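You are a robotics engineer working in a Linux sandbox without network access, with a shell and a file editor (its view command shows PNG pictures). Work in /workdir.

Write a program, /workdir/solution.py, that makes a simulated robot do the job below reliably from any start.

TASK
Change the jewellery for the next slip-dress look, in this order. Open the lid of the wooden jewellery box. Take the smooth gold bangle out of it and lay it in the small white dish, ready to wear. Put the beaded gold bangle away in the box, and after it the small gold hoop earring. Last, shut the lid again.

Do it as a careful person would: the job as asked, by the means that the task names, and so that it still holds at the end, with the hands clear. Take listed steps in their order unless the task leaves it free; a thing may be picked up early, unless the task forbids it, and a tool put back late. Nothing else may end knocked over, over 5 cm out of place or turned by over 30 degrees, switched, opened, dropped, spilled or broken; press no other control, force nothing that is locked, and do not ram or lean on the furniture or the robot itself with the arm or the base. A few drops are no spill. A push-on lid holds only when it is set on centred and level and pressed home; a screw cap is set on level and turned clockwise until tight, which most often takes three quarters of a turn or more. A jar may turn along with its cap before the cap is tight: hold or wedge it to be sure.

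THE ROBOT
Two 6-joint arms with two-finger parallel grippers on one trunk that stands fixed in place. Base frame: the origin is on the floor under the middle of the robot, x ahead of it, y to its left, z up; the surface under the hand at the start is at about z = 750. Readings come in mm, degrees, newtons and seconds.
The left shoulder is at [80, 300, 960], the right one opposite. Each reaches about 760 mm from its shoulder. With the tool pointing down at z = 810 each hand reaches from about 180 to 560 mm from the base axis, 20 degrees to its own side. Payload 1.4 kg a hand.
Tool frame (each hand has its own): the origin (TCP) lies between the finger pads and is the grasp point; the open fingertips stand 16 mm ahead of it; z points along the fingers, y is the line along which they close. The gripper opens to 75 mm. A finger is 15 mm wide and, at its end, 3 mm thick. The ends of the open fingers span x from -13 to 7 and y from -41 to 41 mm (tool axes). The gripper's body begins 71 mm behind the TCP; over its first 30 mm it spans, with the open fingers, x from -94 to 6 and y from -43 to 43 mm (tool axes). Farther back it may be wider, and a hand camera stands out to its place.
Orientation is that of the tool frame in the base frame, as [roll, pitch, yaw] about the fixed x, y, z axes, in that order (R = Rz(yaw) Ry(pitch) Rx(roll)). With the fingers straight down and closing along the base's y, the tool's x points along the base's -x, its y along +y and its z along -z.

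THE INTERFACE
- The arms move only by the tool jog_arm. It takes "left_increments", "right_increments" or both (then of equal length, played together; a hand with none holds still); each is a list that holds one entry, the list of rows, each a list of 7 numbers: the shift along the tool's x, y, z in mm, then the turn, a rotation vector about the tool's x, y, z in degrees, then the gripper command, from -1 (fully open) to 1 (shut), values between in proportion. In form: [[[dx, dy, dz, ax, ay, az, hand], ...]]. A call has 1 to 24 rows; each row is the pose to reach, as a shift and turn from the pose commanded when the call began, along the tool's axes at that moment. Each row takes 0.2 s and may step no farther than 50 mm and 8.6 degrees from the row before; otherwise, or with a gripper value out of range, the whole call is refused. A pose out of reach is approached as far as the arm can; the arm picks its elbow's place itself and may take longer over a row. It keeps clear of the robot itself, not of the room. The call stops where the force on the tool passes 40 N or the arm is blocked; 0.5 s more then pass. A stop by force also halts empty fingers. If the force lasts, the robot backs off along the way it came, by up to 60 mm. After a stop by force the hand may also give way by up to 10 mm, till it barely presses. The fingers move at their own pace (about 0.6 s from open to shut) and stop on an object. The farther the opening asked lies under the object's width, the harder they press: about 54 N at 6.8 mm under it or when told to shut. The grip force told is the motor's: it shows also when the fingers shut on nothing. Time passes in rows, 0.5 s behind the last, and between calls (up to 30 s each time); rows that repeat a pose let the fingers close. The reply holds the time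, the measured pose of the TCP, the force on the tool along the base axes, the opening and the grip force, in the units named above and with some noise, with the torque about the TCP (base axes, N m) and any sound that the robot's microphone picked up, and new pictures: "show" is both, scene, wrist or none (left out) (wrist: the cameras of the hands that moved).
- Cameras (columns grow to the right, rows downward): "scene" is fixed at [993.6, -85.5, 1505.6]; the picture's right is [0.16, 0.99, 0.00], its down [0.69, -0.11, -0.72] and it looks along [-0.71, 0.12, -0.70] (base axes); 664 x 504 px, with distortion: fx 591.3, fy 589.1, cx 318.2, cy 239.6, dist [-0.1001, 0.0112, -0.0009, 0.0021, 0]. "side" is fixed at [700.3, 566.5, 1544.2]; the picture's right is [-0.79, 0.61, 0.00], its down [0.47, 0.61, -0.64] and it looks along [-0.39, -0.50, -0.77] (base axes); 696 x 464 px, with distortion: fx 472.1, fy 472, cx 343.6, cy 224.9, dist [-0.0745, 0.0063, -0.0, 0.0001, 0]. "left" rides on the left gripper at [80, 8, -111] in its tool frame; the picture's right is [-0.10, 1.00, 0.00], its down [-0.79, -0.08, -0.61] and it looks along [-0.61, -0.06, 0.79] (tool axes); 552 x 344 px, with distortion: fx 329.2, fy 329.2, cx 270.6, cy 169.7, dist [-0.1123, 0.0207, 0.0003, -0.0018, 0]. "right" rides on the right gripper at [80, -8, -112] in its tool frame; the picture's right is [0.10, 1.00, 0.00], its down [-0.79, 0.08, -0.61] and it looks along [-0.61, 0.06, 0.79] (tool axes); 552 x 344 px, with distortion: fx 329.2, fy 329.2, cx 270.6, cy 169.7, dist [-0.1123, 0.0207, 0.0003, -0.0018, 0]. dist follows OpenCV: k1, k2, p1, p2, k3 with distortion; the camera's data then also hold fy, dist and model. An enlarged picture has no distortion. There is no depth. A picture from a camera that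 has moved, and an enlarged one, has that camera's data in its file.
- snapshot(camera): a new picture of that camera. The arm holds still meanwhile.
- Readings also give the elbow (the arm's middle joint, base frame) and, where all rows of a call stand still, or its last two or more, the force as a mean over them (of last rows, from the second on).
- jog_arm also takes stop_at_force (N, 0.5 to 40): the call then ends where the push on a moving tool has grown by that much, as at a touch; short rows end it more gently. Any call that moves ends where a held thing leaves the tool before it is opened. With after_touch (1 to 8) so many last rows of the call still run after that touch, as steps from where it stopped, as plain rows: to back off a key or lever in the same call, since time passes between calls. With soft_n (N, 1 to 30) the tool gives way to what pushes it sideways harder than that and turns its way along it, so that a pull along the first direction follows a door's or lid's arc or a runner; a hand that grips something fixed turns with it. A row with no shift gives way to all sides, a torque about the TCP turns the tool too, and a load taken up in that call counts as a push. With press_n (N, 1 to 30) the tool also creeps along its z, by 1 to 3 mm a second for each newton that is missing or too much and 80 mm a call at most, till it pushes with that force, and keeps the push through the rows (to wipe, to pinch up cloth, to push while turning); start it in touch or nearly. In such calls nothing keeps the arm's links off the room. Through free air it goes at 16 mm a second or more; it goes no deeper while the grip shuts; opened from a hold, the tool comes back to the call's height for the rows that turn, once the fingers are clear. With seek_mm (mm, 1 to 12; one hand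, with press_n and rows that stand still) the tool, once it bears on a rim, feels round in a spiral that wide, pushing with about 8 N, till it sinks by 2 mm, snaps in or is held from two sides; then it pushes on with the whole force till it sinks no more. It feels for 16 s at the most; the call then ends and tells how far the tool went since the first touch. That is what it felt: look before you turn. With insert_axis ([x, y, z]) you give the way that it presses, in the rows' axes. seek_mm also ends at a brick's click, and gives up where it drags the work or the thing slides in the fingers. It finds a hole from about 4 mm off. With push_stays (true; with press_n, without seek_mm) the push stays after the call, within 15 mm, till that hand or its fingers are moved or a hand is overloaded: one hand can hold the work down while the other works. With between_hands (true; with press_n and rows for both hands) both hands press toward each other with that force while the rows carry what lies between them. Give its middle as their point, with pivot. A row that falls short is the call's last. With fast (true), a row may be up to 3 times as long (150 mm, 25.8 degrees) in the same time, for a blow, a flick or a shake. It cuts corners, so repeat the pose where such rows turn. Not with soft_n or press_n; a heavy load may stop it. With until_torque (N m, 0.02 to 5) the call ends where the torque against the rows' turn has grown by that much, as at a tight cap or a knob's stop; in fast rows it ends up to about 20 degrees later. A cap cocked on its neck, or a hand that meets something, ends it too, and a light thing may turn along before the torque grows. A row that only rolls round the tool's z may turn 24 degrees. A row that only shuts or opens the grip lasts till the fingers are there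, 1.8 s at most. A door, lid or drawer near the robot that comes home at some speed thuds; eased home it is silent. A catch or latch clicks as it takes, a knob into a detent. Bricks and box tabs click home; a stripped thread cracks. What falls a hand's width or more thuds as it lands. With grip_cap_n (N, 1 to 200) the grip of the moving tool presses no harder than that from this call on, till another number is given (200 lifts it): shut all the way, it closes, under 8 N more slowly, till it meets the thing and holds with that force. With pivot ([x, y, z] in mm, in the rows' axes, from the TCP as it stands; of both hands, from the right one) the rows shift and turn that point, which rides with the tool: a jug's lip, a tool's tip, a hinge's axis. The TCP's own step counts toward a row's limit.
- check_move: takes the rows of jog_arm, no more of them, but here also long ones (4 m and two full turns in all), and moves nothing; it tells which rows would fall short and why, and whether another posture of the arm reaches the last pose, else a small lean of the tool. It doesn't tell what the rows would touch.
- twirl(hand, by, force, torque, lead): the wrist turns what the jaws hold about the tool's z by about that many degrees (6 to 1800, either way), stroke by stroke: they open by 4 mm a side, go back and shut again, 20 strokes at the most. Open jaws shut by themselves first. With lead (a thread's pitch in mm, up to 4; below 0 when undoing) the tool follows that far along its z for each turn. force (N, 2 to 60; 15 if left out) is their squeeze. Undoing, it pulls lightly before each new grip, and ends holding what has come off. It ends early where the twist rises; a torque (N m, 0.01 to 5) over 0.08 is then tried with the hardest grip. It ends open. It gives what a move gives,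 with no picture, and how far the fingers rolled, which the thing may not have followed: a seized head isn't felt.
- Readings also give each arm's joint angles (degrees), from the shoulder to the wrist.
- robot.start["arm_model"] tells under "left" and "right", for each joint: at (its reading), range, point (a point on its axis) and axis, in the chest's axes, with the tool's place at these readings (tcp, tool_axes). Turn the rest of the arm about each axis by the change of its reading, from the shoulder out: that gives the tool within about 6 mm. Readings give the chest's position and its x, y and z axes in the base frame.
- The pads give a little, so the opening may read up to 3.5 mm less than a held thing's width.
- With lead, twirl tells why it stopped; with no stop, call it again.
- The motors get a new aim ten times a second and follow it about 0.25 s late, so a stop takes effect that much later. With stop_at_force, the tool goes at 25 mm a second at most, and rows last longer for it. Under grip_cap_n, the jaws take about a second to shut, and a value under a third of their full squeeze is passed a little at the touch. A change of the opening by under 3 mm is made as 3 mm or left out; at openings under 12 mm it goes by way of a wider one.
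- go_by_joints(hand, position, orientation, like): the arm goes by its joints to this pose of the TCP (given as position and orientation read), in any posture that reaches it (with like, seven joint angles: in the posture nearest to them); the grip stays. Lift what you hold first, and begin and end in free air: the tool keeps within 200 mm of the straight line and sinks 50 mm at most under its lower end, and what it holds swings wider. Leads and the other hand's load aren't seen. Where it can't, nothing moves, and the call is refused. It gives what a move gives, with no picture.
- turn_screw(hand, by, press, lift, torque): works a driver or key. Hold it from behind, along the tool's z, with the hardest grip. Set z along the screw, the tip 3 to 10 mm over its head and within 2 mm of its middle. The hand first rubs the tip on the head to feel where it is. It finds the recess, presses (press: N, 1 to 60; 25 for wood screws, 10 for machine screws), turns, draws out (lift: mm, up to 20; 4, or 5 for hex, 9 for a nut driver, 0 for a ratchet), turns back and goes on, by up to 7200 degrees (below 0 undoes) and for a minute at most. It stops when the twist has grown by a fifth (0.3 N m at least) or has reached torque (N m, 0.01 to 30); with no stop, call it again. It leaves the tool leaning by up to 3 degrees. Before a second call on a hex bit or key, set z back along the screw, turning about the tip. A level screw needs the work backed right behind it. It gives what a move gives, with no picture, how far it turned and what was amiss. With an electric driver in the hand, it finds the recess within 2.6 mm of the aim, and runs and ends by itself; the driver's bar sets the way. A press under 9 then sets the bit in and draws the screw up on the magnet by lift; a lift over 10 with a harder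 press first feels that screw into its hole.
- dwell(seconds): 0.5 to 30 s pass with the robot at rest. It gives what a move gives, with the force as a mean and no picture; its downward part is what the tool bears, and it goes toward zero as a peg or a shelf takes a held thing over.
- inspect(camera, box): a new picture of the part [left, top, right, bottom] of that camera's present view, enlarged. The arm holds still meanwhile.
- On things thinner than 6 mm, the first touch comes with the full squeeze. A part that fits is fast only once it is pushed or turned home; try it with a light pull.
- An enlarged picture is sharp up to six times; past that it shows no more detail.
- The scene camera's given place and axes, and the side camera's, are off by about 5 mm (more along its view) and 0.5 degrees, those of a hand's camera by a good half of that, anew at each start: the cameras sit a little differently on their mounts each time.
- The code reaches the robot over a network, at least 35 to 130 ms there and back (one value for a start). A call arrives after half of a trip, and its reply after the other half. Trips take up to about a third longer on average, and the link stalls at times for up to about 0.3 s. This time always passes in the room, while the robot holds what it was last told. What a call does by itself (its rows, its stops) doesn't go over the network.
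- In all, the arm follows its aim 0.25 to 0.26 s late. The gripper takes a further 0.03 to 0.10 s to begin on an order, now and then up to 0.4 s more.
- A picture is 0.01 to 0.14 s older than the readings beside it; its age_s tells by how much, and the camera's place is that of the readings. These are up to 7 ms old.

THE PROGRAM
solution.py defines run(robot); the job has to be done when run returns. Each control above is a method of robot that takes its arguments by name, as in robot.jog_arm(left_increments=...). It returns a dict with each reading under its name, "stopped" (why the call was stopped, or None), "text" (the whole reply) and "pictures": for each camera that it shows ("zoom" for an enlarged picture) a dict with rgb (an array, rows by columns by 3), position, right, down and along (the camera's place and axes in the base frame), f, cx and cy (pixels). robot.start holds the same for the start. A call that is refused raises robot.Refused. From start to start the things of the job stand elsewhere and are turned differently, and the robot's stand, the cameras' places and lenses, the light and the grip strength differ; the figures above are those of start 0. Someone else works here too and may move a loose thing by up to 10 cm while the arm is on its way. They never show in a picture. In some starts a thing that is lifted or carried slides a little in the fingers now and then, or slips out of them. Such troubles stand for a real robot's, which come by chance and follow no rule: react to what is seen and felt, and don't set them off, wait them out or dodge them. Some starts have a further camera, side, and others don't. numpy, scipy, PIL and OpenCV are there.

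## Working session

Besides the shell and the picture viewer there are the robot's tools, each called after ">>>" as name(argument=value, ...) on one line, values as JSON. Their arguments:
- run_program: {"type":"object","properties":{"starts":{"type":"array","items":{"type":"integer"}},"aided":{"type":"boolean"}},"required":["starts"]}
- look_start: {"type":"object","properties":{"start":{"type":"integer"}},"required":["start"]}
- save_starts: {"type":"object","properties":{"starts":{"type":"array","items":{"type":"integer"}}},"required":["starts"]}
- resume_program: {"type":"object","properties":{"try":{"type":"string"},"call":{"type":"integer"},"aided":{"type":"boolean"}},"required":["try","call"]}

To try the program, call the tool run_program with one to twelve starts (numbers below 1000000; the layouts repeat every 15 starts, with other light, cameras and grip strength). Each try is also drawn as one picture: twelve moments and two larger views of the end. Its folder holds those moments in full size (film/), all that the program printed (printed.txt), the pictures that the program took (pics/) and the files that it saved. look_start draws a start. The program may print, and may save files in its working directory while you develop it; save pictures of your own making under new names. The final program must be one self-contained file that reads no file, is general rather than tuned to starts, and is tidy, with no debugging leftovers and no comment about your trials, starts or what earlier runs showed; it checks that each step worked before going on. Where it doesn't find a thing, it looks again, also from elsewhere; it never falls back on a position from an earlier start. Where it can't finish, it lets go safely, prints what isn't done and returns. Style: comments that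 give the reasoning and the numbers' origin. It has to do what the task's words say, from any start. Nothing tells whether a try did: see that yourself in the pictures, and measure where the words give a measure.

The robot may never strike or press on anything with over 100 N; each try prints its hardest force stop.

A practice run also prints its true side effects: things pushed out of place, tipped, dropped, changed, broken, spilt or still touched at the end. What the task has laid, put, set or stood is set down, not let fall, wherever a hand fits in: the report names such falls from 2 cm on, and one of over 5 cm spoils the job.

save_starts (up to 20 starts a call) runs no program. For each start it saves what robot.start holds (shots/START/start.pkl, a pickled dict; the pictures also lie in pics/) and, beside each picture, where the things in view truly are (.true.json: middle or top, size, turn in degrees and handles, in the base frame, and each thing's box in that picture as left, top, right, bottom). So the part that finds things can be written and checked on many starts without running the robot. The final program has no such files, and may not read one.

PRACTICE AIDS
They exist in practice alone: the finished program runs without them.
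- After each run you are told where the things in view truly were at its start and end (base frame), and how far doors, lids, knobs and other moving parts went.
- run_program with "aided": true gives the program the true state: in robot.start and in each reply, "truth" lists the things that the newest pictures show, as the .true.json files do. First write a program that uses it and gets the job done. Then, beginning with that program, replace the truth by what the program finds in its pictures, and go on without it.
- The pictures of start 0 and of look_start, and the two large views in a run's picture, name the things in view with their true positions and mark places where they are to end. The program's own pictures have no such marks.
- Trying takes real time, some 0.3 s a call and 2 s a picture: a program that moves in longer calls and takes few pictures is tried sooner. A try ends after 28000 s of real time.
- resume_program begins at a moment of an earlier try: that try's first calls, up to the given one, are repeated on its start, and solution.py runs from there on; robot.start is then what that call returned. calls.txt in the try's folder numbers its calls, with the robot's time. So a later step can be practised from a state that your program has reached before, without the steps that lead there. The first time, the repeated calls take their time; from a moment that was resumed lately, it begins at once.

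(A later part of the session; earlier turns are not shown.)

```bash
cd /workdir; cat dev/build.sh; wc -l dev/p*.py; cat dev/p1_base.py dev/p2_box.py
```

```text
cd /workdir/dev; (echo "from dbg import log, TRUTH, HELD"; cat p[0-9]_*.py) > prog.py
cat > /workdir/solution.py <<'F'
import sys; sys.path.insert(0,'/workdir/dev')
import prog, dbg
def run(robot):
    robot=dbg.Log(robot)
    try: prog.run(robot)
    finally: robot.save()
F
   142 dev/p1_base.py
   153 dev/p2_box.py
   120 dev/p3_things.py
   389 dev/p4_hand.py
   567 dev/p5_job.py
  1372 dev/prog.py
  2743 total
from collections import namedtuple
from itertools import product

import cv2
import numpy as np
from scipy.linalg import block_diag
from scipy.ndimage import gaussian_filter1d, map_coordinates, uniform_filter1d
from scipy.optimize import minimize
from scipy.spatial.transform import Rotation

TABLE = 750.0
UP = np.array([0.0, 0.0, 1.0])


class Trouble(Exception):
    """A step that cannot be done."""


class Setback(Trouble):
    """A stopped arm, a slip or a blocked way: worth another go."""


# ---------------------------------------------------------------------------------------------
# Poses: 4 x 4 matrices, mm and degrees
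# ---------------------------------------------------------------------------------------------

def turn(rotvec):
    return cv2.Rodrigues(np.radians(np.asarray(rotvec, float)))[0]


def rotvec_of(R):
    return np.degrees(Rotation.from_matrix(R).as_rotvec())


def pose(p=(0, 0, 0), R=np.eye(3)):
    T = np.eye(4)
    T[:3, :3], T[:3, 3] = R, p
    return T


def about(point, rotvec, shift=(0, 0, 0)):
    """A turn about a point, then a shift."""
    R = turn(rotvec)
    return pose(np.asarray(point) - R @ point + shift, R)


def inv(T):
    return pose(-T[:3, :3].T @ T[:3, 3], T[:3, :3].T)


def apply(T, points):
    return np.asarray(points, float) @ T[:3, :3].T + T[:3, 3]


def gap(A, B):
    """Shift and turn (base axes) that lead from pose A to pose B."""
    return np.r_[B[:3, 3] - A[:3, 3], rotvec_of(B[:3, :3] @ A[:3, :3].T)]


def between(A, B, s):
    d = gap(A, B) * s
    return pose(A[:3, 3] + d[:3], turn(d[3:]) @ A[:3, :3])


def raised(T, by):
    return pose(UP * by) @ T


def nearest_rotation(M):
    u, _, v = np.linalg.svd(np.asarray(M, float))
    return u @ v


def heading(degrees):
    return np.array([np.cos(np.radians(degrees)), np.sin(np.radians(degrees)), 0.0])


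def attitude(yaw, lean, bank=0.0):
    """Fingers down, camera facing along yaw, then the fingers swung forward by lean and sideways
    by bank. The lean is about the closing line, so it leaves both tips at one height."""
    return turn([0, 0, yaw]) @ turn([bank, 0, 0]) @ turn([0, -lean, 0]) @ np.diag([-1.0, 1, -1])


def tool_at(point, R, tool_point):
    """The tool pose that brings a point of the tool to a point in the room."""
    return pose(np.asarray(point, float) - R @ np.asarray(tool_point, float), R)


# ---------------------------------------------------------------------------------------------
# Pictures
# ---------------------------------------------------------------------------------------------

class View:
    """A picture with its camera."""

    def __init__(self, picture):
        self.rgb = picture["rgb"]
        self.height, self.width = self.rgb.shape[:2]
        axes = np.transpose([picture["right"], picture["down"], picture["along"]])
        self.T = pose(picture["position"], nearest_rotation(axes))
        self.f = np.array([picture["f"], picture.get("fy", picture["f"])], float)
        self.centre = np.array([picture["cx"], picture["cy"]], float)
        self.dist = np.array(picture.get("dist", np.zeros(5)), float)
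        self.hidden = np.zeros((self.height, self.width), np.uint8)
        self.blocks = []

    def distort(self, n):
        x, y = n[..., 0], n[..., 1]
        r2 = np.minimum(x * x + y * y, 1.6)  # the polynomial folds back far outside the picture
        k1, k2, p1, p2 = self.dist[:4]
        g = 1 + k1 * r2 + k2 * r2 * r2
        return np.stack([x * g + 2 * p1 * x * y + p2 * (r2 + 2 * x * x),
                         y * g + p1 * (r2 + 2 * y * y) + 2 * p2 * x * y], -1)

    def project(self, points, T=None):
        c = apply(inv(self.T if T is None else T), points)
        return self.distort(c[..., :2] / np.maximum(c[..., 2:], 1.0)) * self.f + self.centre

    def rays(self, pixels, T=None):
        seen = (np.asarray(pixels, float) - self.centre) / self.f
        n = seen.copy()
        for _ in range(8):
            n += seen - self.distort(n)
        R = (self.T if T is None else T)[:3, :3]
        return np.concatenate([n, np.ones(n.shape[:-1] + (1,))], -1) @ R.T

    def inside(self, pixels, margin=0):
        limit = np.array([self.width, self.height]) - 1 - margin
        return ((pixels >= margin) & (pixels <= limit)).all(-1)

    def outline(self, points, grow=0):
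        """Mask of the convex hull of points in the room."""
        mask = np.zeros((self.height, self.width), np.uint8)
        hull = cv2.convexHull(np.clip(self.project(points), -3000, 3000).round().astype(np.int32))
        cv2.fillConvexPoly(mask, hull, 1)
        if grow:
            cv2.polylines(mask, [hull], True, 1, 2 * grow + 1)
        return mask


def sample(image, pixels):
    return map_coordinates(image, [pixels[..., 1], pixels[..., 0]], order=1, mode="nearest")


# ---------------------------------------------------------------------------------------------
# The box. Its frame: origin under its middle, x from the tab to the hinge, z up.
# ---------------------------------------------------------------------------------------------

HINGE = np.array([60.0, 0.0, 50.0])
LID_OPEN = 105.0
# Lower corner, upper corner, radius of the edges, whether it swings with the lid.
BOX_PARTS = [((-60, -85, 0), (60, 85, 50), 2.5, False),
             ((-60, -85, 50), (60, 85, 58), 1.5, True),
             ((-78, -15, 51), (-58, 15, 57), 1.5, True)]
INSIDE, BOX_FLOOR, BOX_RIM = np.array([54.0, 79.0]), 6.0, 50.0  # half sizes and heights
WALLS = [((-60, -85, 0), (-54, 85, 50)), ((54, -85, 0), (60, 85, 50)),
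         ((-60, -85, 0), (60, -79, 50)), ((-60, 79, 0), (60, 85, 50))]


def box_frame(x, y, yaw):
    return pose([x, y, TABLE], turn([0, 0, yaw]))


def lid_swing(angle):
    return about(HINGE, [0, angle, 0])


def corners(low, high):
    return np.array([[x, y, z] for x in (low[0], high[0]) for y in (low[1], high[1])
                     for z in (low[2], high[2])], float)


def box_blocks(angle):
    """The parts shrunk by their edge radius: a rounded block is such a core, grown again."""
    return [(np.add(low, r), np.subtract(high, r), r, lid_swing(angle if swings else 0))
            for low, high, r, swings in BOX_PARTS]


def box_obstacles(frame, angle):
    """The hollow box with its lid, as blocks in the room."""
    parts = [(np.array(low), np.array(high), 0, np.eye(4)) for low, high in WALLS]
    return [(low, high, r, frame @ T) for low, high, r, T in parts + box_blocks(angle)[1:]]


def clearance(blocks, points):
    """The least distance from the points to the blocks."""
    least = np.inf
    for low, high, r, T in blocks:
        local = apply(inv(T), points)
        outside = np.maximum(np.maximum(low - local, local - high), 0)
        least = min(least, np.sqrt((outside ** 2).sum(-1).min()) - r)
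    return least


def first_hit(blocks, origin, rays, grown=False):
    """How far along each ray the first block lies (inf: none)."""
    nearest = np.full(rays.shape[:-1], np.inf)
    for low, high, r, T in blocks:
        o, d = apply(inv(T), origin), rays @ T[:3, :3] + 1e-9
        a, b = (low - r * grown - o) / d, (high + r * grown - o) / d
        enter, leave = np.minimum(a, b).max(-1), np.maximum(a, b).min(-1)
        nearest = np.where((enter < leave) & (enter > 0), np.minimum(enter, nearest), nearest)
    return nearest


def box_contour(T, angle):
    """Points on the box's outline (box frame) for a camera at T, their outward normals, and
    whether they swing with the lid."""
    blocks, points, normals, swings = box_blocks(angle), [], [], []
    for (low, high, r, part), spec in zip(blocks, BOX_PARTS):
        c = corners(low, high)
        for i, j in [(i, i | bit) for bit in (1, 2, 4) for i in range(8) if not i & bit]:
            n = max(1, int(np.linalg.norm(c[j] - c[i]) / 4))
            line = apply(part, c[i] + np.outer((np.arange(n) + 0.5) / n, c[j] - c[i]))
            out = np.cross(line - T[:3, 3], part[:3, :3] @ (c[j] - c[i]))
            out /= np.linalg.norm(out, axis=1, keepdims=True)
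            out *= np.sign(out[0] @ (line[0] - apply(part, (low + high) / 2)))
            reach = ((apply(part, c) - line[0]) @ out[0]).max()
            if reach < 0.01:  # the whole block lies on one side of this edge
                points.append(line + r * out)
                normals.append(out)
                swings += [spec[3]] * n
    points, normals = np.vstack(points), np.vstack(normals)
    free = np.isinf(first_hit(blocks, T[:3, 3], points + 1.6 * normals - T[:3, 3], grown=True))
    return points[free], normals[free], np.array(swings)[free]


def warmth(rgb):
    """Red minus blue, relative to the brightness: wood and gold stand out from the grey table."""
    a = rgb.astype(np.float32)
    return (a[..., 0] - a[..., 2]) / (a.max(-1) + 25)


def box_edges(view, T, angle, reach):
    """Search up to reach steps across the expected outline for the change from wood to table; a
    step is a pixel, or a millimetre where that is more. Gives the outline's points in view,
    whether each swings with the lid, the pixel found for it, the step across the outline there,
    and whether the change was clear."""
    points, out, swings = box_contour(T, angle)
    pixels = view.project(points, T)
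    normal = view.project(points + out, T) - pixels
    normal /= np.minimum(np.linalg.norm(normal, axis=1, keepdims=True), 1) + 1e-9
    keep = view.inside(pixels, 4) & (sample(view.hidden, pixels) == 0)
    points, swings, pixels, normal = points[keep], swings[keep], pixels[keep], normal[keep]
    steps = np.arange(-reach - 2, reach + 2.1, 0.5)
    lines = pixels[:, None] + steps[:, None] * normal[:, None]
    a = view.rgb.astype(np.float32)
    drop = -2 * gaussian_filter1d(sample(a[..., 0] - a[..., 2], lines), 2, axis=1, order=1)
    drop[(sample(view.hidden, lines) > 0) | ~view.inside(lines)] = 0
    drop[:, :3] = drop[:, -3:] = 0
    rows, best = np.arange(len(points)), np.clip(drop.argmax(1), 1, len(steps) - 2)
    before, peak, after = drop[rows, best - 1], drop[rows, best], drop[rows, best + 1]
    offset = steps[best] + 0.25 * (before - after) / (before - 2 * peak + after - 1e-9)
    good = (peak > 3) & (before > 0) & (after > 0)  # 3 grey levels a step: above the grain
    return points, swings, pixels + np.where(good, offset, 0)[:, None] * normal, normal, good


def wood_map(view):
    """+1 on light wood, -1 elsewhere, 0 behind the fingers. The floor is warm too, but redder."""
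    a = cv2.GaussianBlur(view.rgb, (0, 0), 1).astype(np.float32)
    wood = (warmth(a) > 0.17) & (a[..., 1] > 0.55 * a[..., 0])
    return np.where(view.hidden > 0, 0, 2.0 * wood - 1).astype(np.float32)


def spot_box(view, angle, near=None):
    """Rough place (x, y, yaw) of the box, anywhere in reach or near a guess, and its match: the
    share of wood inside its outline less that in a band around it (2 at best)."""
    middle = np.r_[(480, 0) if near is None else near[:2], TABLE]
    scale = min(1, np.linalg.norm(middle - view.T[:3, 3]) / view.f[0] / 3)  # 3 mm a pixel will do
    wood = cv2.resize(wood_map(view), None, fx=scale, fy=scale, interpolation=cv2.INTER_AREA)
    parts = np.array([apply(T, corners(low - r, high + r))
                      for low, high, r, T in box_blocks(angle)[:2]])

    def match(place):
        pixels = (view.project(apply(box_frame(*place), parts)) + 0.5) * scale - 0.5
        if not view.inside(pixels[0].mean(0) / scale):
            return -2.0
        mask = np.zeros(wood.shape, np.uint8)
        for part in np.clip(pixels, -2000, 2000):
            cv2.fillConvexPoly(mask, cv2.convexHull((part * 16).astype(np.int32)), 1, shift=4)
        band = cv2.dilate(mask, np.ones((11, 11), np.uint8)) > mask
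        return wood[mask > 0].mean() - (wood[band].mean() if band.any() else 1)

    if near is None:
        grid = [(x, y, yaw) for x in range(320, 660, 30) for y in range(-300, 301, 30)
                for yaw in (-45, 0, 45)]
    else:  # someone may have moved it by 100 mm
        grid = [np.add(near, (x, y, yaw)) for x in range(-120, 121, 20)
                for y in range(-120, 121, 20) for yaw in (-25, 0, 25)]
    start = np.array(max(grid, key=match), float)
    fit = minimize(lambda place: -match(place), start, method="Nelder-Mead",
                   options={"initial_simplex": start + np.vstack([np.zeros(3), 12 * np.eye(3)]),
                            "xatol": 0.5, "fatol": 0.002})
    x, y, yaw = fit.x
    return np.array([x, y, (yaw + 90) % 180 - 90]), -fit.fun
```

```bash
cd /workdir; cat dev/p3_things.py dev/p4_hand.py
```

```text
# ---------------------------------------------------------------------------------------------
# The jewellery and the dish: outlines of known size, slid over the picture of a plane
# ---------------------------------------------------------------------------------------------

Ring = namedtuple("Ring", "name radius wire")  # radii of the hoop's middle line and of its wire
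Find = namedtuple("Find", "at score seen yaw")
SMOOTH = Ring("smooth bangle", 31.0, 3.0)
BEADED = Ring("beaded bangle", 33.0, 5.0)
EARRING = Ring("earring", 15.8, 2.2)
DISH_AXES, DISH_RIM = np.array([52.5, 45.0]), 17.0
SPOKES = np.array([heading(a) for a in range(0, 360, 10)])


def ring_points(ring, frame):
    """Points round the outside of a ring that lies in a frame's xy plane."""
    return apply(frame, np.vstack([SPOKES * (ring.radius + ring.wire) + sign * ring.wire * UP
                                   for sign in (-1, 1)]))


def read_at(view, image, points):
    """The image's values at points in the room; NaN where they are out of sight."""
    pixels, eye = view.project(points), view.T[:3, 3]
    values = sample(image, pixels)
    values[~view.inside(pixels) | (sample(view.hidden, pixels) > 0)
           | (first_hit(view.blocks, eye, points - eye, grown=True) < 1)] = np.nan
    return values


def flatten(view, image, plane, half, step):
    """The image as seen on a square grid in a plane."""
    line = np.arange(-half, half + step / 2, step)
    grid = apply(plane, np.stack(np.broadcast_arrays(line[:, None], line, 0), -1))
    blur = 0.4 * step * view.f[0] / np.linalg.norm(plane[:3, 3] - view.T[:3, 3])
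    return grid, read_at(view, cv2.GaussianBlur(image, (0, 0), max(blur, 0.6)), grid)


def slide(flat, margin, offsets):
    """For each offset (in grid steps), the values at that offset from every inner grid point."""
    n = len(flat) - 2 * margin
    return np.array([flat[i:i + n, j:j + n]
                     for i, j in np.round(offsets[:, :2]).astype(int) + margin])


def best_place(grid, margin, votes, avoid):
    """Votes (-1 to 1, NaN if unseen) of the points of an outline, for each of its places."""
    total, places = np.nansum(votes, 0), grid[margin:-margin, margin:-margin]
    for point in avoid:
        total[np.linalg.norm((places - point)[..., :2], axis=-1) < 20] = -len(votes)
    i, j = np.unravel_index(total.argmax(), total.shape)
    seen = np.isfinite(votes[:, i, j]).sum()
    return places[i, j], total[i, j] / max(seen, 1), seen / len(votes), (i, j)


def match_ring(view, ring, plane, half, step, avoid=()):
    """The best place for a ring within half mm of the plane's origin. Gold has more green over
    blue than the table, the dish or the wood, so the wire must top both of its sides in that."""
    a = view.rgb.astype(np.float32)
    ray = apply(inv(plane), view.T[:3, 3])
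    # Seen at a slant, the wire covers a wider strip of the plane.
    wide = np.hypot(1, SPOKES @ ray / ray[2])[:, None].clip(1, 2.5)
    blur = max(step, 1.5 * np.linalg.norm(ray) / view.f[0], 1.5)
    side, half_wire = (ring.wire + blur) * wide, 0.45 * ring.wire * wide
    margin = int((ring.radius + side.max()) / step) + 1
    grid, flat = flatten(view, a[..., 1] - a[..., 2], plane, (margin + half // step) * step, step)
    inner, *wire, outer = (slide(flat, margin, SPOKES * (ring.radius + d) / step)
                           for d in (-side, -half_wire, 0, half_wire, side))
    ridge = sum(wire) / 3 - np.maximum(inner, outer)
    votes = np.maximum(ridge / (np.abs(ridge) + 8), -0.3)  # 8 grey levels: clear of the grain
    at, score, seen, (i, j) = best_place(grid, margin, votes, avoid)
    # The earring is open over 70 degrees: that is the stretch with the least gold.
    arc = uniform_filter1d(np.nan_to_num(ridge[:, i, j], nan=15), 7, mode="wrap")
    return Find(at, score, seen, 10.0 * arc.argmin())


def ring_scores(view, ring, frames):
    """How well a ring matches the view in each of many frames, at any slant."""
    a = cv2.GaussianBlur(view.rgb, (0, 0), 1).astype(np.float32)
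    out = SPOKES @ frames[:, :3, :3].transpose(0, 2, 1)
    wire = frames[:, None, :3, 3] + ring.radius * out
    across = np.cross(np.cross(frames[:, None, :3, 2], out), wire - view.T[:3, 3])
    across /= np.linalg.norm(across, axis=-1, keepdims=True)
    on, beside = (np.mean([read_at(view, a[..., 1] - a[..., 2], wire + d * across) for d in ds], 0)
                  for ds in (np.array([-0.6, 0, 0.6]) * ring.wire, np.array([-1, 1]) * (ring.wire + 2)))
    votes = np.maximum((on - beside) / (np.abs(on - beside) + 15), -0.3)
    return np.nansum(votes, 1) / np.maximum(np.isfinite(votes).sum(1), 1)


def ripple(view, middle):
    """By how many per cent the brightness along a bangle swings in step with 18 beads."""
    angles = np.arange(0, 360, 2)
    circles = middle + np.multiply.outer(np.arange(29, 38, 2), [heading(a) for a in angles])
    light = 100 * np.log(read_at(view, view.rgb.mean(-1) + 20, circles))
    change = np.nan_to_num(light - np.roll(light, 5, axis=1)) / 2  # over half a bead
    power = (np.abs(np.fft.rfft(change)[:, 17:20]) ** 2).sum(1).mean()
    return 2 * np.sqrt(power) / max(np.isfinite(light).sum(1).mean(), 1)


def match_dish(view, middle, half, step, avoid=()):
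    """The best place and turn for the dish. It is white on pale grey, so only its rim tells:
    outside it is darker or bluer, and inside it is smooth and nearly colourless."""
    a = view.rgb.astype(np.float32) + 10
    plane = pose([middle[0], middle[1], TABLE + DISH_RIM])
    blur = max(1.2 * step, 1.5 * np.linalg.norm(plane[:3, 3] - view.T[:3, 3]) / view.f[0], 2.0)
    margin = int((DISH_AXES[0] + blur) / step) + 1
    size = (margin + half // step) * step
    grid, light = flatten(view, 100 * np.log(a.mean(-1)), plane, size, step)  # in per cent
    tint = flatten(view, 100 * (a[..., 0] - a[..., 2]) / a.mean(-1), plane, size, step)[1]
    finds = []
    for yaw in range(0, 180, 15):
        R = turn([0, 0, yaw])[:2, :2]
        rim, out = SPOKES[:, :2] * DISH_AXES @ R.T, SPOKES[:, :2] @ R.T
        (l0, l1, l2), (t0, t1, t2) = ([slide(flat, margin, (rim + d * blur * out) / step)
                                       for d in (-2.6, -0.8, 1)] for flat in (light, tint))
        edge = np.maximum(l1 - l2, 2 * (t1 - t2)) - 0.5 * np.abs(l1 - l0) - 2 * np.abs(t1 - t0) - 2
        votes = edge / (np.abs(edge) + 3)  # 3 per cent: clear of the grain
        votes[np.abs(t0) > 22] = -0.5
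        finds.append(Find(*best_place(grid, margin, votes, avoid)[:3], yaw))
    return max(finds, key=lambda find: find.score * find.seen)


# ---------------------------------------------------------------------------------------------
# One arm with its gripper and camera
# ---------------------------------------------------------------------------------------------

FULL_OPENING = 75.0
# A finger in the tool's axes, as the hand cameras show it: z, far edge x, thickness. The near
# edge runs straight at x = 6, so its end is the lowest point of a hand that leans forward.
FINGER = [(16, -4, 3), (-8, -23, 6), (-48, -55, 22), (-71, -94, 24)]
TIP = np.array([6.0, 0.0, 16.0])
TIP_MARK = (5.0, 1.5, 14.0)  # middle of a tip's last 40 square pixels: x, y past the pad, z
# Behind the fingers: the gripper's body, the wrist's two motors, the camera and its stalk.
HAND_PARTS = [((-94, -43, -101), (6, 43, -71)), ((-78, -34, -140), (-10, 34, -101)),
              ((-118, -45, -275), (-5, 45, -140)), ((62, -24, -130), (98, 24, -94)),
              ((-10, -12, -140), (62, 12, -112))]
# Friction leaves each joint behind its command, in the way it last moved. These degrees are two
# thirds of that lag: making up for all of it would overshoot.
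JOINT_LAG = np.array([0.07, 0.5, 0.47, 0.25, 0.2, 0.2])
# The joints give under the hand's weight: degrees for each mm that a degree would lower it.
SAG = np.array([0, 0.2, 0.2, 0.5, 0.3, 0])
# What calibration estimates, with the spread expected of each.
SPREAD = np.r_[15, 15, 5, 0.1,  # the box: x, y, yaw (these take up the first joint's zero), lid
               0.01, 2, 2, 2, 2, 3.5,  # zero errors of the joints
               np.full(12, 0.65),  # their errors that go with the sine and cosine of the angle
               4, 0.5, 0.5,  # height and two tilts of the arm's foot
               0.25, 0.25, 0.25,  # turn of the camera on its mount
               0.3]  # share by which the sag differs from SAG
BOX, LID, ZERO, SINE, COSINE, FOOT, MOUNT, SOFT = np.split(np.arange(len(SPREAD)),
                                                           [3, 4, 10, 16, 22, 25, 28])
PLAY = np.array([0.5, 0.5, 0.5, 0.12, 0.12, 0.12])  # left over in each single view: mm, degrees


def surface(low, high, spacing=14.0):
    """Points all over the faces of a block."""
    lines = [np.linspace(a, b, int((b - a) / spacing) + 2) for a, b in zip(low, high)]
    points = np.stack(np.meshgrid(*lines), -1).reshape(-1, 3)
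    return points[((points == low) | (points == high)).any(1)]


HAND_BODY = np.vstack([surface(low, high, 14 if high[2] > -140 else 22) for low, high in HAND_PARTS])


def hand_points(opening):
    """Points on the hand, close enough together that no wall of the box fits between them."""
    z = np.linspace(16, -71, 12)
    far, thick = (np.interp(-z, -np.array(FINGER)[:, 0], np.array(FINGER)[:, k]) for k in (1, 2))
    return np.vstack([HAND_BODY] + [np.c_[6 + s * (far - 6), sign * (opening / 2 + thick), z]
                                    for s in (0, 0.25, 0.5, 0.75, 1) for sign in (-1, 1)])


def tip_pixel(bright, guess):
    """Middle of the last 40 dark square pixels of a finger; a middle doesn't shift with blur."""
    u, v = np.round(guess).astype(int)
    window = bright[v - 30:v + 34, u - 36:u + 36]
    dark = window < (np.percentile(window, 4) + np.percentile(window, 75)) / 2
    labels = cv2.connectedComponents(dark.astype(np.uint8))[1]
    rows, columns = np.nonzero(labels == np.bincount(labels[-1], labels[-1] > 0).argmax())
    u, v = u - 36 + int(columns[rows <= rows.min() + 2].mean()), v - 30 + rows.min()
    window = bright[v - 4:v + 10, u - 12:u + 13].astype(float)
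    high, low = np.median(window[:3]), np.percentile(window, 4)
    cover = np.clip((high - window) / max(high - low, 1), 0, 1)
    cover[cover < 0.12] = 0
    per_row = cover.sum(1)
    cover *= np.clip((40 - np.cumsum(per_row) + per_row) / (per_row + 1e-6), 0, 1)[:, None]
    rows, columns = np.indices(cover.shape)
    total = cover.sum() + 1e-9
    return np.array([(cover * columns).sum() / total + u - 12, (cover * rows).sum() / total + v - 4])


class Held:
    """A ring in the fingers. pinch is a frame (in the tool's axes) on its wire, with y toward its
    middle and z up; taken_at is the pose at which the fingers shut."""

    def __init__(self, ring, pinch, taken_at):
        self.ring, self.pinch, self.taken_at = ring, pinch, taken_at
        self.frame = self.swung(np.zeros(3))

    def swung(self, rotvec):
        return self.pinch @ pose(R=turn(rotvec)) @ pose([0, self.ring.radius, 0])


class Hand:
    """Poses are true ones (readings corrected by the calibration) unless named as read."""

    def __init__(self, robot, side):
        self.robot, self.side = robot, side
        model = robot.start["arm_model"][side]
        real = [i for i, axis in enumerate(model["axis"]) if np.linalg.norm(axis) > 0.5]
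        chest = pose(robot.start["chest position"],
                     nearest_rotation(np.transpose(robot.start["chest axes"])))
        self.q0, self.limits = np.array(model["at"])[real], np.array(model["range"])[real]
        self.points = apply(chest, np.array(model["point"])[real])
        self.axes = np.array(model["axis"])[real] @ chest[:3, :3].T
        self.axes /= np.linalg.norm(self.axes, axis=1, keepdims=True)
        self.tool0 = chest @ pose(model["tcp"], nearest_rotation(np.transpose(model["tool_axes"])))
        self.weighs_at = apply(self.tool0, [-40, 0, -120])  # about the middle of the hand
        self.state, self.covariance = np.zeros(len(SPREAD)), np.diag(SPREAD ** 2.0)
        self.state[BOX] = (2000, 0, 0)  # not seen yet: in nobody's way
        self.q, self.way, self.grip = self.q0, np.zeros(6), -1.0
        self.held = None
        self.note(robot.start)
        self.home = pose([-60, 0, 40]) @ self.read
        self.mount = inv(self.read) @ View(robot.start["pictures"][side]).T
        self.mount_shift = np.zeros(3)

    # --- kinematics

    def chain(self, q):
        """The motion of the last link from its place at the start, and the joints' axes."""
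        T, points, axes = np.eye(4), [], []
        for point, axis, angle in zip(self.points, self.axes, q - self.q0):
            points.append(apply(T, point))
            axes.append(T[:3, :3] @ axis)
            T = T @ about(point, axis * angle)
        return T, np.array(points), np.array(axes)

    def forward(self, q):
        return self.chain(q)[0] @ self.tool0

    def solve(self, T, q):
        """Joint angles for a pose as read, and the error left (mm; a degree counts as 3 mm)."""
        weight = np.array([1, 1, 1, 3, 3, 3.0])
        for _ in range(20):
            now, points, axes = self.chain(q)
            now = now @ self.tool0
            error = gap(now, T) * weight
            if np.abs(error).max() < 0.02:
                break
            J = np.hstack([np.radians(np.cross(axes, now[:3, 3] - points)), axes]).T * weight[:, None]
            step = np.linalg.solve(J.T @ J + 0.02 * np.eye(6), J.T @ error)
            q = np.clip(q + step * min(1, 25 / np.abs(step).max()), *self.limits.T)
        return q, np.linalg.norm(error)

    def misreading(self, q, state):
        """True joint angles less their readings."""
        T, points, axes = self.chain(q)
        lift = np.radians(np.cross(axes, apply(T, self.weighs_at) - points))[:, 2]
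        return (state[ZERO] + state[SINE] * np.sin(np.radians(q))
                + state[COSINE] * np.cos(np.radians(q)) - (1 + state[SOFT]) * SAG * lift)

    def foot(self, state):
        height, roll, pitch = state[FOOT]
        return about(self.points[0], [roll, pitch, 0], UP * height)

    def true_pose(self, q, state):
        return self.foot(state) @ self.forward(q + self.misreading(q, state))

    def joints_for(self, T, q):
        """Joint readings, near q, at which the tool truly stands at T, and the error left."""
        true, error = self.solve(inv(self.foot(self.state)) @ T, q)
        q = true - self.misreading(true, self.state)
        return true - self.misreading(q, self.state), error

    def reaches(self, *poses):
        """In reach with room to spare: a nearly straight elbow follows its commands badly."""
        q = self.q0
        for T in poses:
            q, error = self.joints_for(T, q)
            spare = np.minimum(q - self.limits[:, 0], self.limits[:, 1] - q)
            if error > 0.5 or (spare < [4, 4, 26, 4, 4, 4]).any():
                return False
        return True

    @property
    def pose(self):
        return self.true_pose(self.q, self.state)

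    def bearing(self, point):
        """Direction from the arm's foot to a point, in degrees."""
        d = np.asarray(point)[:2] - self.points[0, :2]
        return np.degrees(np.arctan2(d[1], d[0]))

    # --- the box, as this arm has measured it

    @property
    def box(self):
        return box_frame(*self.state[BOX])

    @property
    def lid(self):
        return float(np.clip(self.state[LID[0]], 0, LID_OPEN))

    @property
    def obstacles(self):
        return box_obstacles(self.box, self.lid)

    def doubt_box(self, shift, yaw, lid):
        """Allow for the box and its lid having moved by about this much."""
        self.covariance[:4, :4] += np.diag(np.square([shift, shift, yaw, lid]))

    def room(self, *poses, opening=None):
        """How far the hand and its load stay from the box at these poses."""
        body = hand_points(self.opening if opening is None else opening)
        if self.held:
            body = np.vstack([body, ring_points(self.held.ring, self.held.frame)])
        return clearance(self.obstacles, np.vstack([apply(T, body) for T in poses]))

    # --- motion

    def note(self, reply):
        angles = reply[self.side + "_orientation"]
        self.read = pose(reply[self.side + "_position"],
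                         Rotation.from_euler("xyz", angles, degrees=True).as_matrix())
        self.q = self.solve(self.read, self.q)[0]
        self.opening, self.stopped = reply[self.side + "_opening"], reply.get("stopped")

    def jog(self, rows, **options):
        rows = [[float(v) for v in row] + [float(self.grip)] for row in rows]
        self.note(self.robot.jog_arm(**{self.side + "_increments": [rows]}, **options))
        if self.held and self.opening < 0.6 * self.held.ring.wire:
            log("SLIP", self.stopped, self.opening, self.pose[:3, 3], TRUTH(self.held.ring))  # DEV
            self.held, self.stopped = None, "the ring has slipped out"
        if self.stopped:
            log("STOP", self.stopped, self.opening, self.pose[:3, 3])  # DEV
            self.way = np.zeros(6)
            raise Setback("the %s arm was stopped: %s" % (self.side, self.stopped))

    def move(self, *poses, step=30.0):
        """Go straight from pose to pose, at most step mm a row. Each joint is commanded ahead by
        its friction lag, so that it comes to rest on target."""
        path, last, q = [], self.pose, self.q
        for T in poses:
            d, ahead = gap(last, T), self.joints_for(T, q)[0]
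            # Joints trail unequally, so fast ones would bend the path: 6 degrees a row at most.
            turned = max(np.linalg.norm(d[3:]), np.abs(ahead - q).max())
            n = int(max(np.linalg.norm(d[:3]) / step, turned / 6.0)) + 1
            path += [between(last, T, (i + 1) / n) for i in range(n)]
            last, q = T, ahead
        while path:
            q, rows = self.q, [np.zeros(6)]
            commanded = inv(self.forward(q + JOINT_LAG * self.way))
            while path and len(rows) < 24:
                ahead = self.joints_for(path[0], q)[0]
                way = np.clip(self.way + (ahead - q) / 0.15, -1, 1)
                row = gap(np.eye(4), commanded @ self.forward(ahead + JOINT_LAG * way))
                d = row - rows[-1]
                part = max(np.linalg.norm(d[:3]) / 48, np.linalg.norm(d[3:]) / 8.2)  # row limits
                if part > 1:
                    rows.append(rows[-1] + d / part)
                else:
                    rows.append(row)
                    q, self.way = ahead, way
                    path.pop(0)
            self.jog(rows[1:] + rows[-1:])

    def settle(self, T, step=20.0):
        """Move to T and correct; friction allows no better than about 2 mm."""
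        for _ in range(3):
            self.move(T, step=step)
            if np.linalg.norm(gap(self.pose, T)[:3]) < 2.0:
                break

    def travel(self, T):
        """Go to T by the lowest way that keeps off the box and over the flat things on the table:
        straight, or else with the ends raised or drawn back toward the robot."""
        here = self.pose
        margin = min(15, self.room(here) - 1, self.room(T) - 1)
        for height, back in [(None, 0), (100, 0), (100, 50), (110, 100), (160, 50), (160, 120),
                             (215, 0), (215, 100)]:
            way = [T]
            if height:
                way = [pose([-back * (end[0, 3] > 300), 0, max(0, TABLE + height - end[2, 3])]) @ end
                       for end in (here, T)] + way
            steps = [between(a, b, s) for a, b in zip([here] + way, way)
                     for s in np.linspace(0, 1, int(np.linalg.norm(gap(a, b)) / 12) + 2)]
            if self.room(*steps) >= margin and self.reaches(*way[:-1]):
                return self.move(*way, step=22.0 if self.held else 30.0)
        raise Setback("the %s arm finds no free way" % self.side)

    def set_fingers(self, opening, force=200, rows=3):
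        self.grip = 1 - 2 * opening / FULL_OPENING
        self.jog(np.zeros((rows, 6)), grip_cap_n=force)
        return self.opening

    # --- the hand's camera

    def camera_pose(self, q, state):
        """The mount's turn is taken about the fingertips, whose place in the picture is known."""
        return (self.true_pose(q, state)
                @ about([TIP_MARK[0], 0, TIP_MARK[2]], state[MOUNT], self.mount_shift) @ self.mount)

    def place_view(self, view):
        """Give a picture its calibrated camera, and mark what the hand and a ring hide."""
        view.T, view.blocks = self.camera_pose(view.q, self.state), self.obstacles
        tool = self.true_pose(view.q, self.state)
        view.hidden = view.outline(apply(tool, corners((-94, -75, -75), (7, 75, -55))))
        for sign in (-1, 1):
            for pair in zip(FINGER, FINGER[1:]):
                points = [(x, sign * (view.opening / 2 + y), z) for z, far, thick in pair
                          for x in (6, far) for y in (0, thick)]
                view.hidden |= view.outline(apply(tool, points), grow=3)
        if view.ring is not None:
            view.hidden |= view.outline(view.ring, grow=6)
        return view

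    def look(self):
        view = View(self.robot.snapshot(camera=self.side)["pictures"][self.side])
        view.q = self.solve(view.T @ inv(self.mount), self.q)[0]
        view.opening, view.ring = self.opening, None
        return self.place_view(view)

    def see_held(self, view):
        """Measure how the ring sits in the fingers: it swivels and tips as they shut."""
        held, tool, view.blocks = self.held, self.true_pose(view.q, self.state), []
        swings = np.array(list(product(range(-18, 19, 3), range(-36, 37, 4), range(-30, 31, 3))))
        scores = ring_scores(view, held.ring, np.array([tool @ held.swung(s) for s in swings]))
        # Drooping looks much like swivelling but is rarer; near ties are averaged.
        weights = np.exp((scores - (swings[:, 0] / 100) ** 2) / 0.02)
        held.frame = held.swung(weights @ swings / weights.sum())
        log("  in hand %.2f" % scores.max(), weights @ swings / weights.sum())  # DEV
        view.ring = ring_points(held.ring, tool @ held.frame)
        self.place_view(view)

    def aim(self, target, R, distance, above=10.0):
        """A pose that shows the target so many degrees above the picture's middle, which is
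        clear of the fingers."""
        ray = self.mount[:3, :3] @ turn([above, 0, 0]) @ UP
        return tool_at(target, R, self.mount[:3, 3] + distance * ray)

    def find_mount(self, views):
        """Where the camera truly sits, from where it sees the two fingertips. The fingers stay
        put while the background changes, so the brightest of all pictures shows them cleanly."""
        bright = np.max([view.rgb.max(-1) for view in views], 0)
        view, half = views[0], views[0].opening / 2 + TIP_MARK[1]
        tips = np.array([[TIP_MARK[0], sign * half, TIP_MARK[2]] for sign in (-1, 1)])
        rays = view.rays([tip_pixel(bright, p) for p in view.project(tips, self.mount)], self.mount)
        across = [np.eye(3) - np.outer(d, d) / (d @ d) for d in rays]
        place = np.linalg.solve(sum(across), across[0] @ tips[0] + across[1] @ tips[1])
        shift = place - self.mount[:3, 3]
        if np.linalg.norm(across[0] @ (place - tips[0])) < 1.5 and np.linalg.norm(shift) < 16:
            self.mount_shift = shift

    def fit_box(self, view, start, reaches, both):
        """Fit box, lid and calibration to the box's outline in one view, from a first guess at
        box and lid: a step of a Kalman filter. Gives the share of the outline that agrees (with
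        both, that of box or lid, whichever is worse), the new state and its covariance."""
        n = len(self.state)

        def camera(x):  # in the box's frame; the last six numbers are this view's own play
            T = self.camera_pose(view.q, x[:n])
            return inv(box_frame(*x[BOX])) @ about(T[:3, 3], x[n + 3:], x[n:n + 3]) @ T

        prior = np.r_[self.state, np.zeros(6)]
        stiffness = np.linalg.inv(block_diag(self.covariance, np.diag(PLAY ** 2)))
        x = np.r_[start, prior[4:]]
        for reach in reaches:
            angle = x[LID[0]]
            points, swings, pixels, normals, found = box_edges(view, camera(x), angle, reach)
            if found.sum() < 25:
                return 0.0, None, None

            def misfit(x):
                swung = apply(lid_swing(x[LID[0]] - angle), points)
                seen = view.project(np.where(swings[:, None], swung, points), camera(x))
                return ((seen - pixels) * normals).sum(1) / (normals ** 2).sum(1)

            J = np.transpose([misfit(x + 0.01 * e) for e in np.eye(n + 6)] - misfit(x)) / 0.01
            for _ in range(3):
                r = misfit(x)
                # Neighbouring points err alike, so each counts as if it were 1.5 steps unsure.
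                weight = found / (1 + (r / (reach / 4)) ** 2) / 1.5 ** 2
                H = stiffness + J.T @ (J * weight[:, None])
                x = x - np.linalg.solve(H, J.T @ (weight * r) + stiffness @ (x - prior))
        agrees = found & (np.abs(misfit(x)) < 1.2)
        parts = (swings, ~swings) if both else (swings | ~swings,)
        share = min(agrees[part].mean() for part in parts if part.sum() >= 12)
        view.fit = (share, len(agrees), swings.sum(), x[n:], pixels, agrees)  # DEV
        return share, x[:n], np.linalg.inv(H)[:n, :n]

    def see_box(self, view, lids=()):
        """Bring box, lid and calibration up to date from a view; False if it doesn't show the box.
        lids: other angles to try where the lid isn't as expected."""
        share, state, covariance = self.fit_box(view, self.state[:4], (9, 6, 4, 3, 3), len(lids))
        if share < 0.7:
            # Perhaps it isn't where it was: search for it, with no trust in the old place.
            trust = self.covariance.copy()
            self.doubt_box(60, 20, 30 if len(lids) else 0)
            spots = [(*spot_box(view, lid, self.state[BOX]), lid) for lid in (self.lid, *lids)]
            for place, match, lid in sorted(spots, key=lambda spot: -spot[1])[:2]:
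                other = self.fit_box(view, np.r_[place, lid], (12, 8, 5, 3, 3), len(lids))
                if other[0] > share + 0.12:
                    share, state, covariance = other
            self.covariance = trust
        if share < 0.55:
            return False
        self.state, self.covariance = state, covariance
        self.place_view(view)
        return True
```

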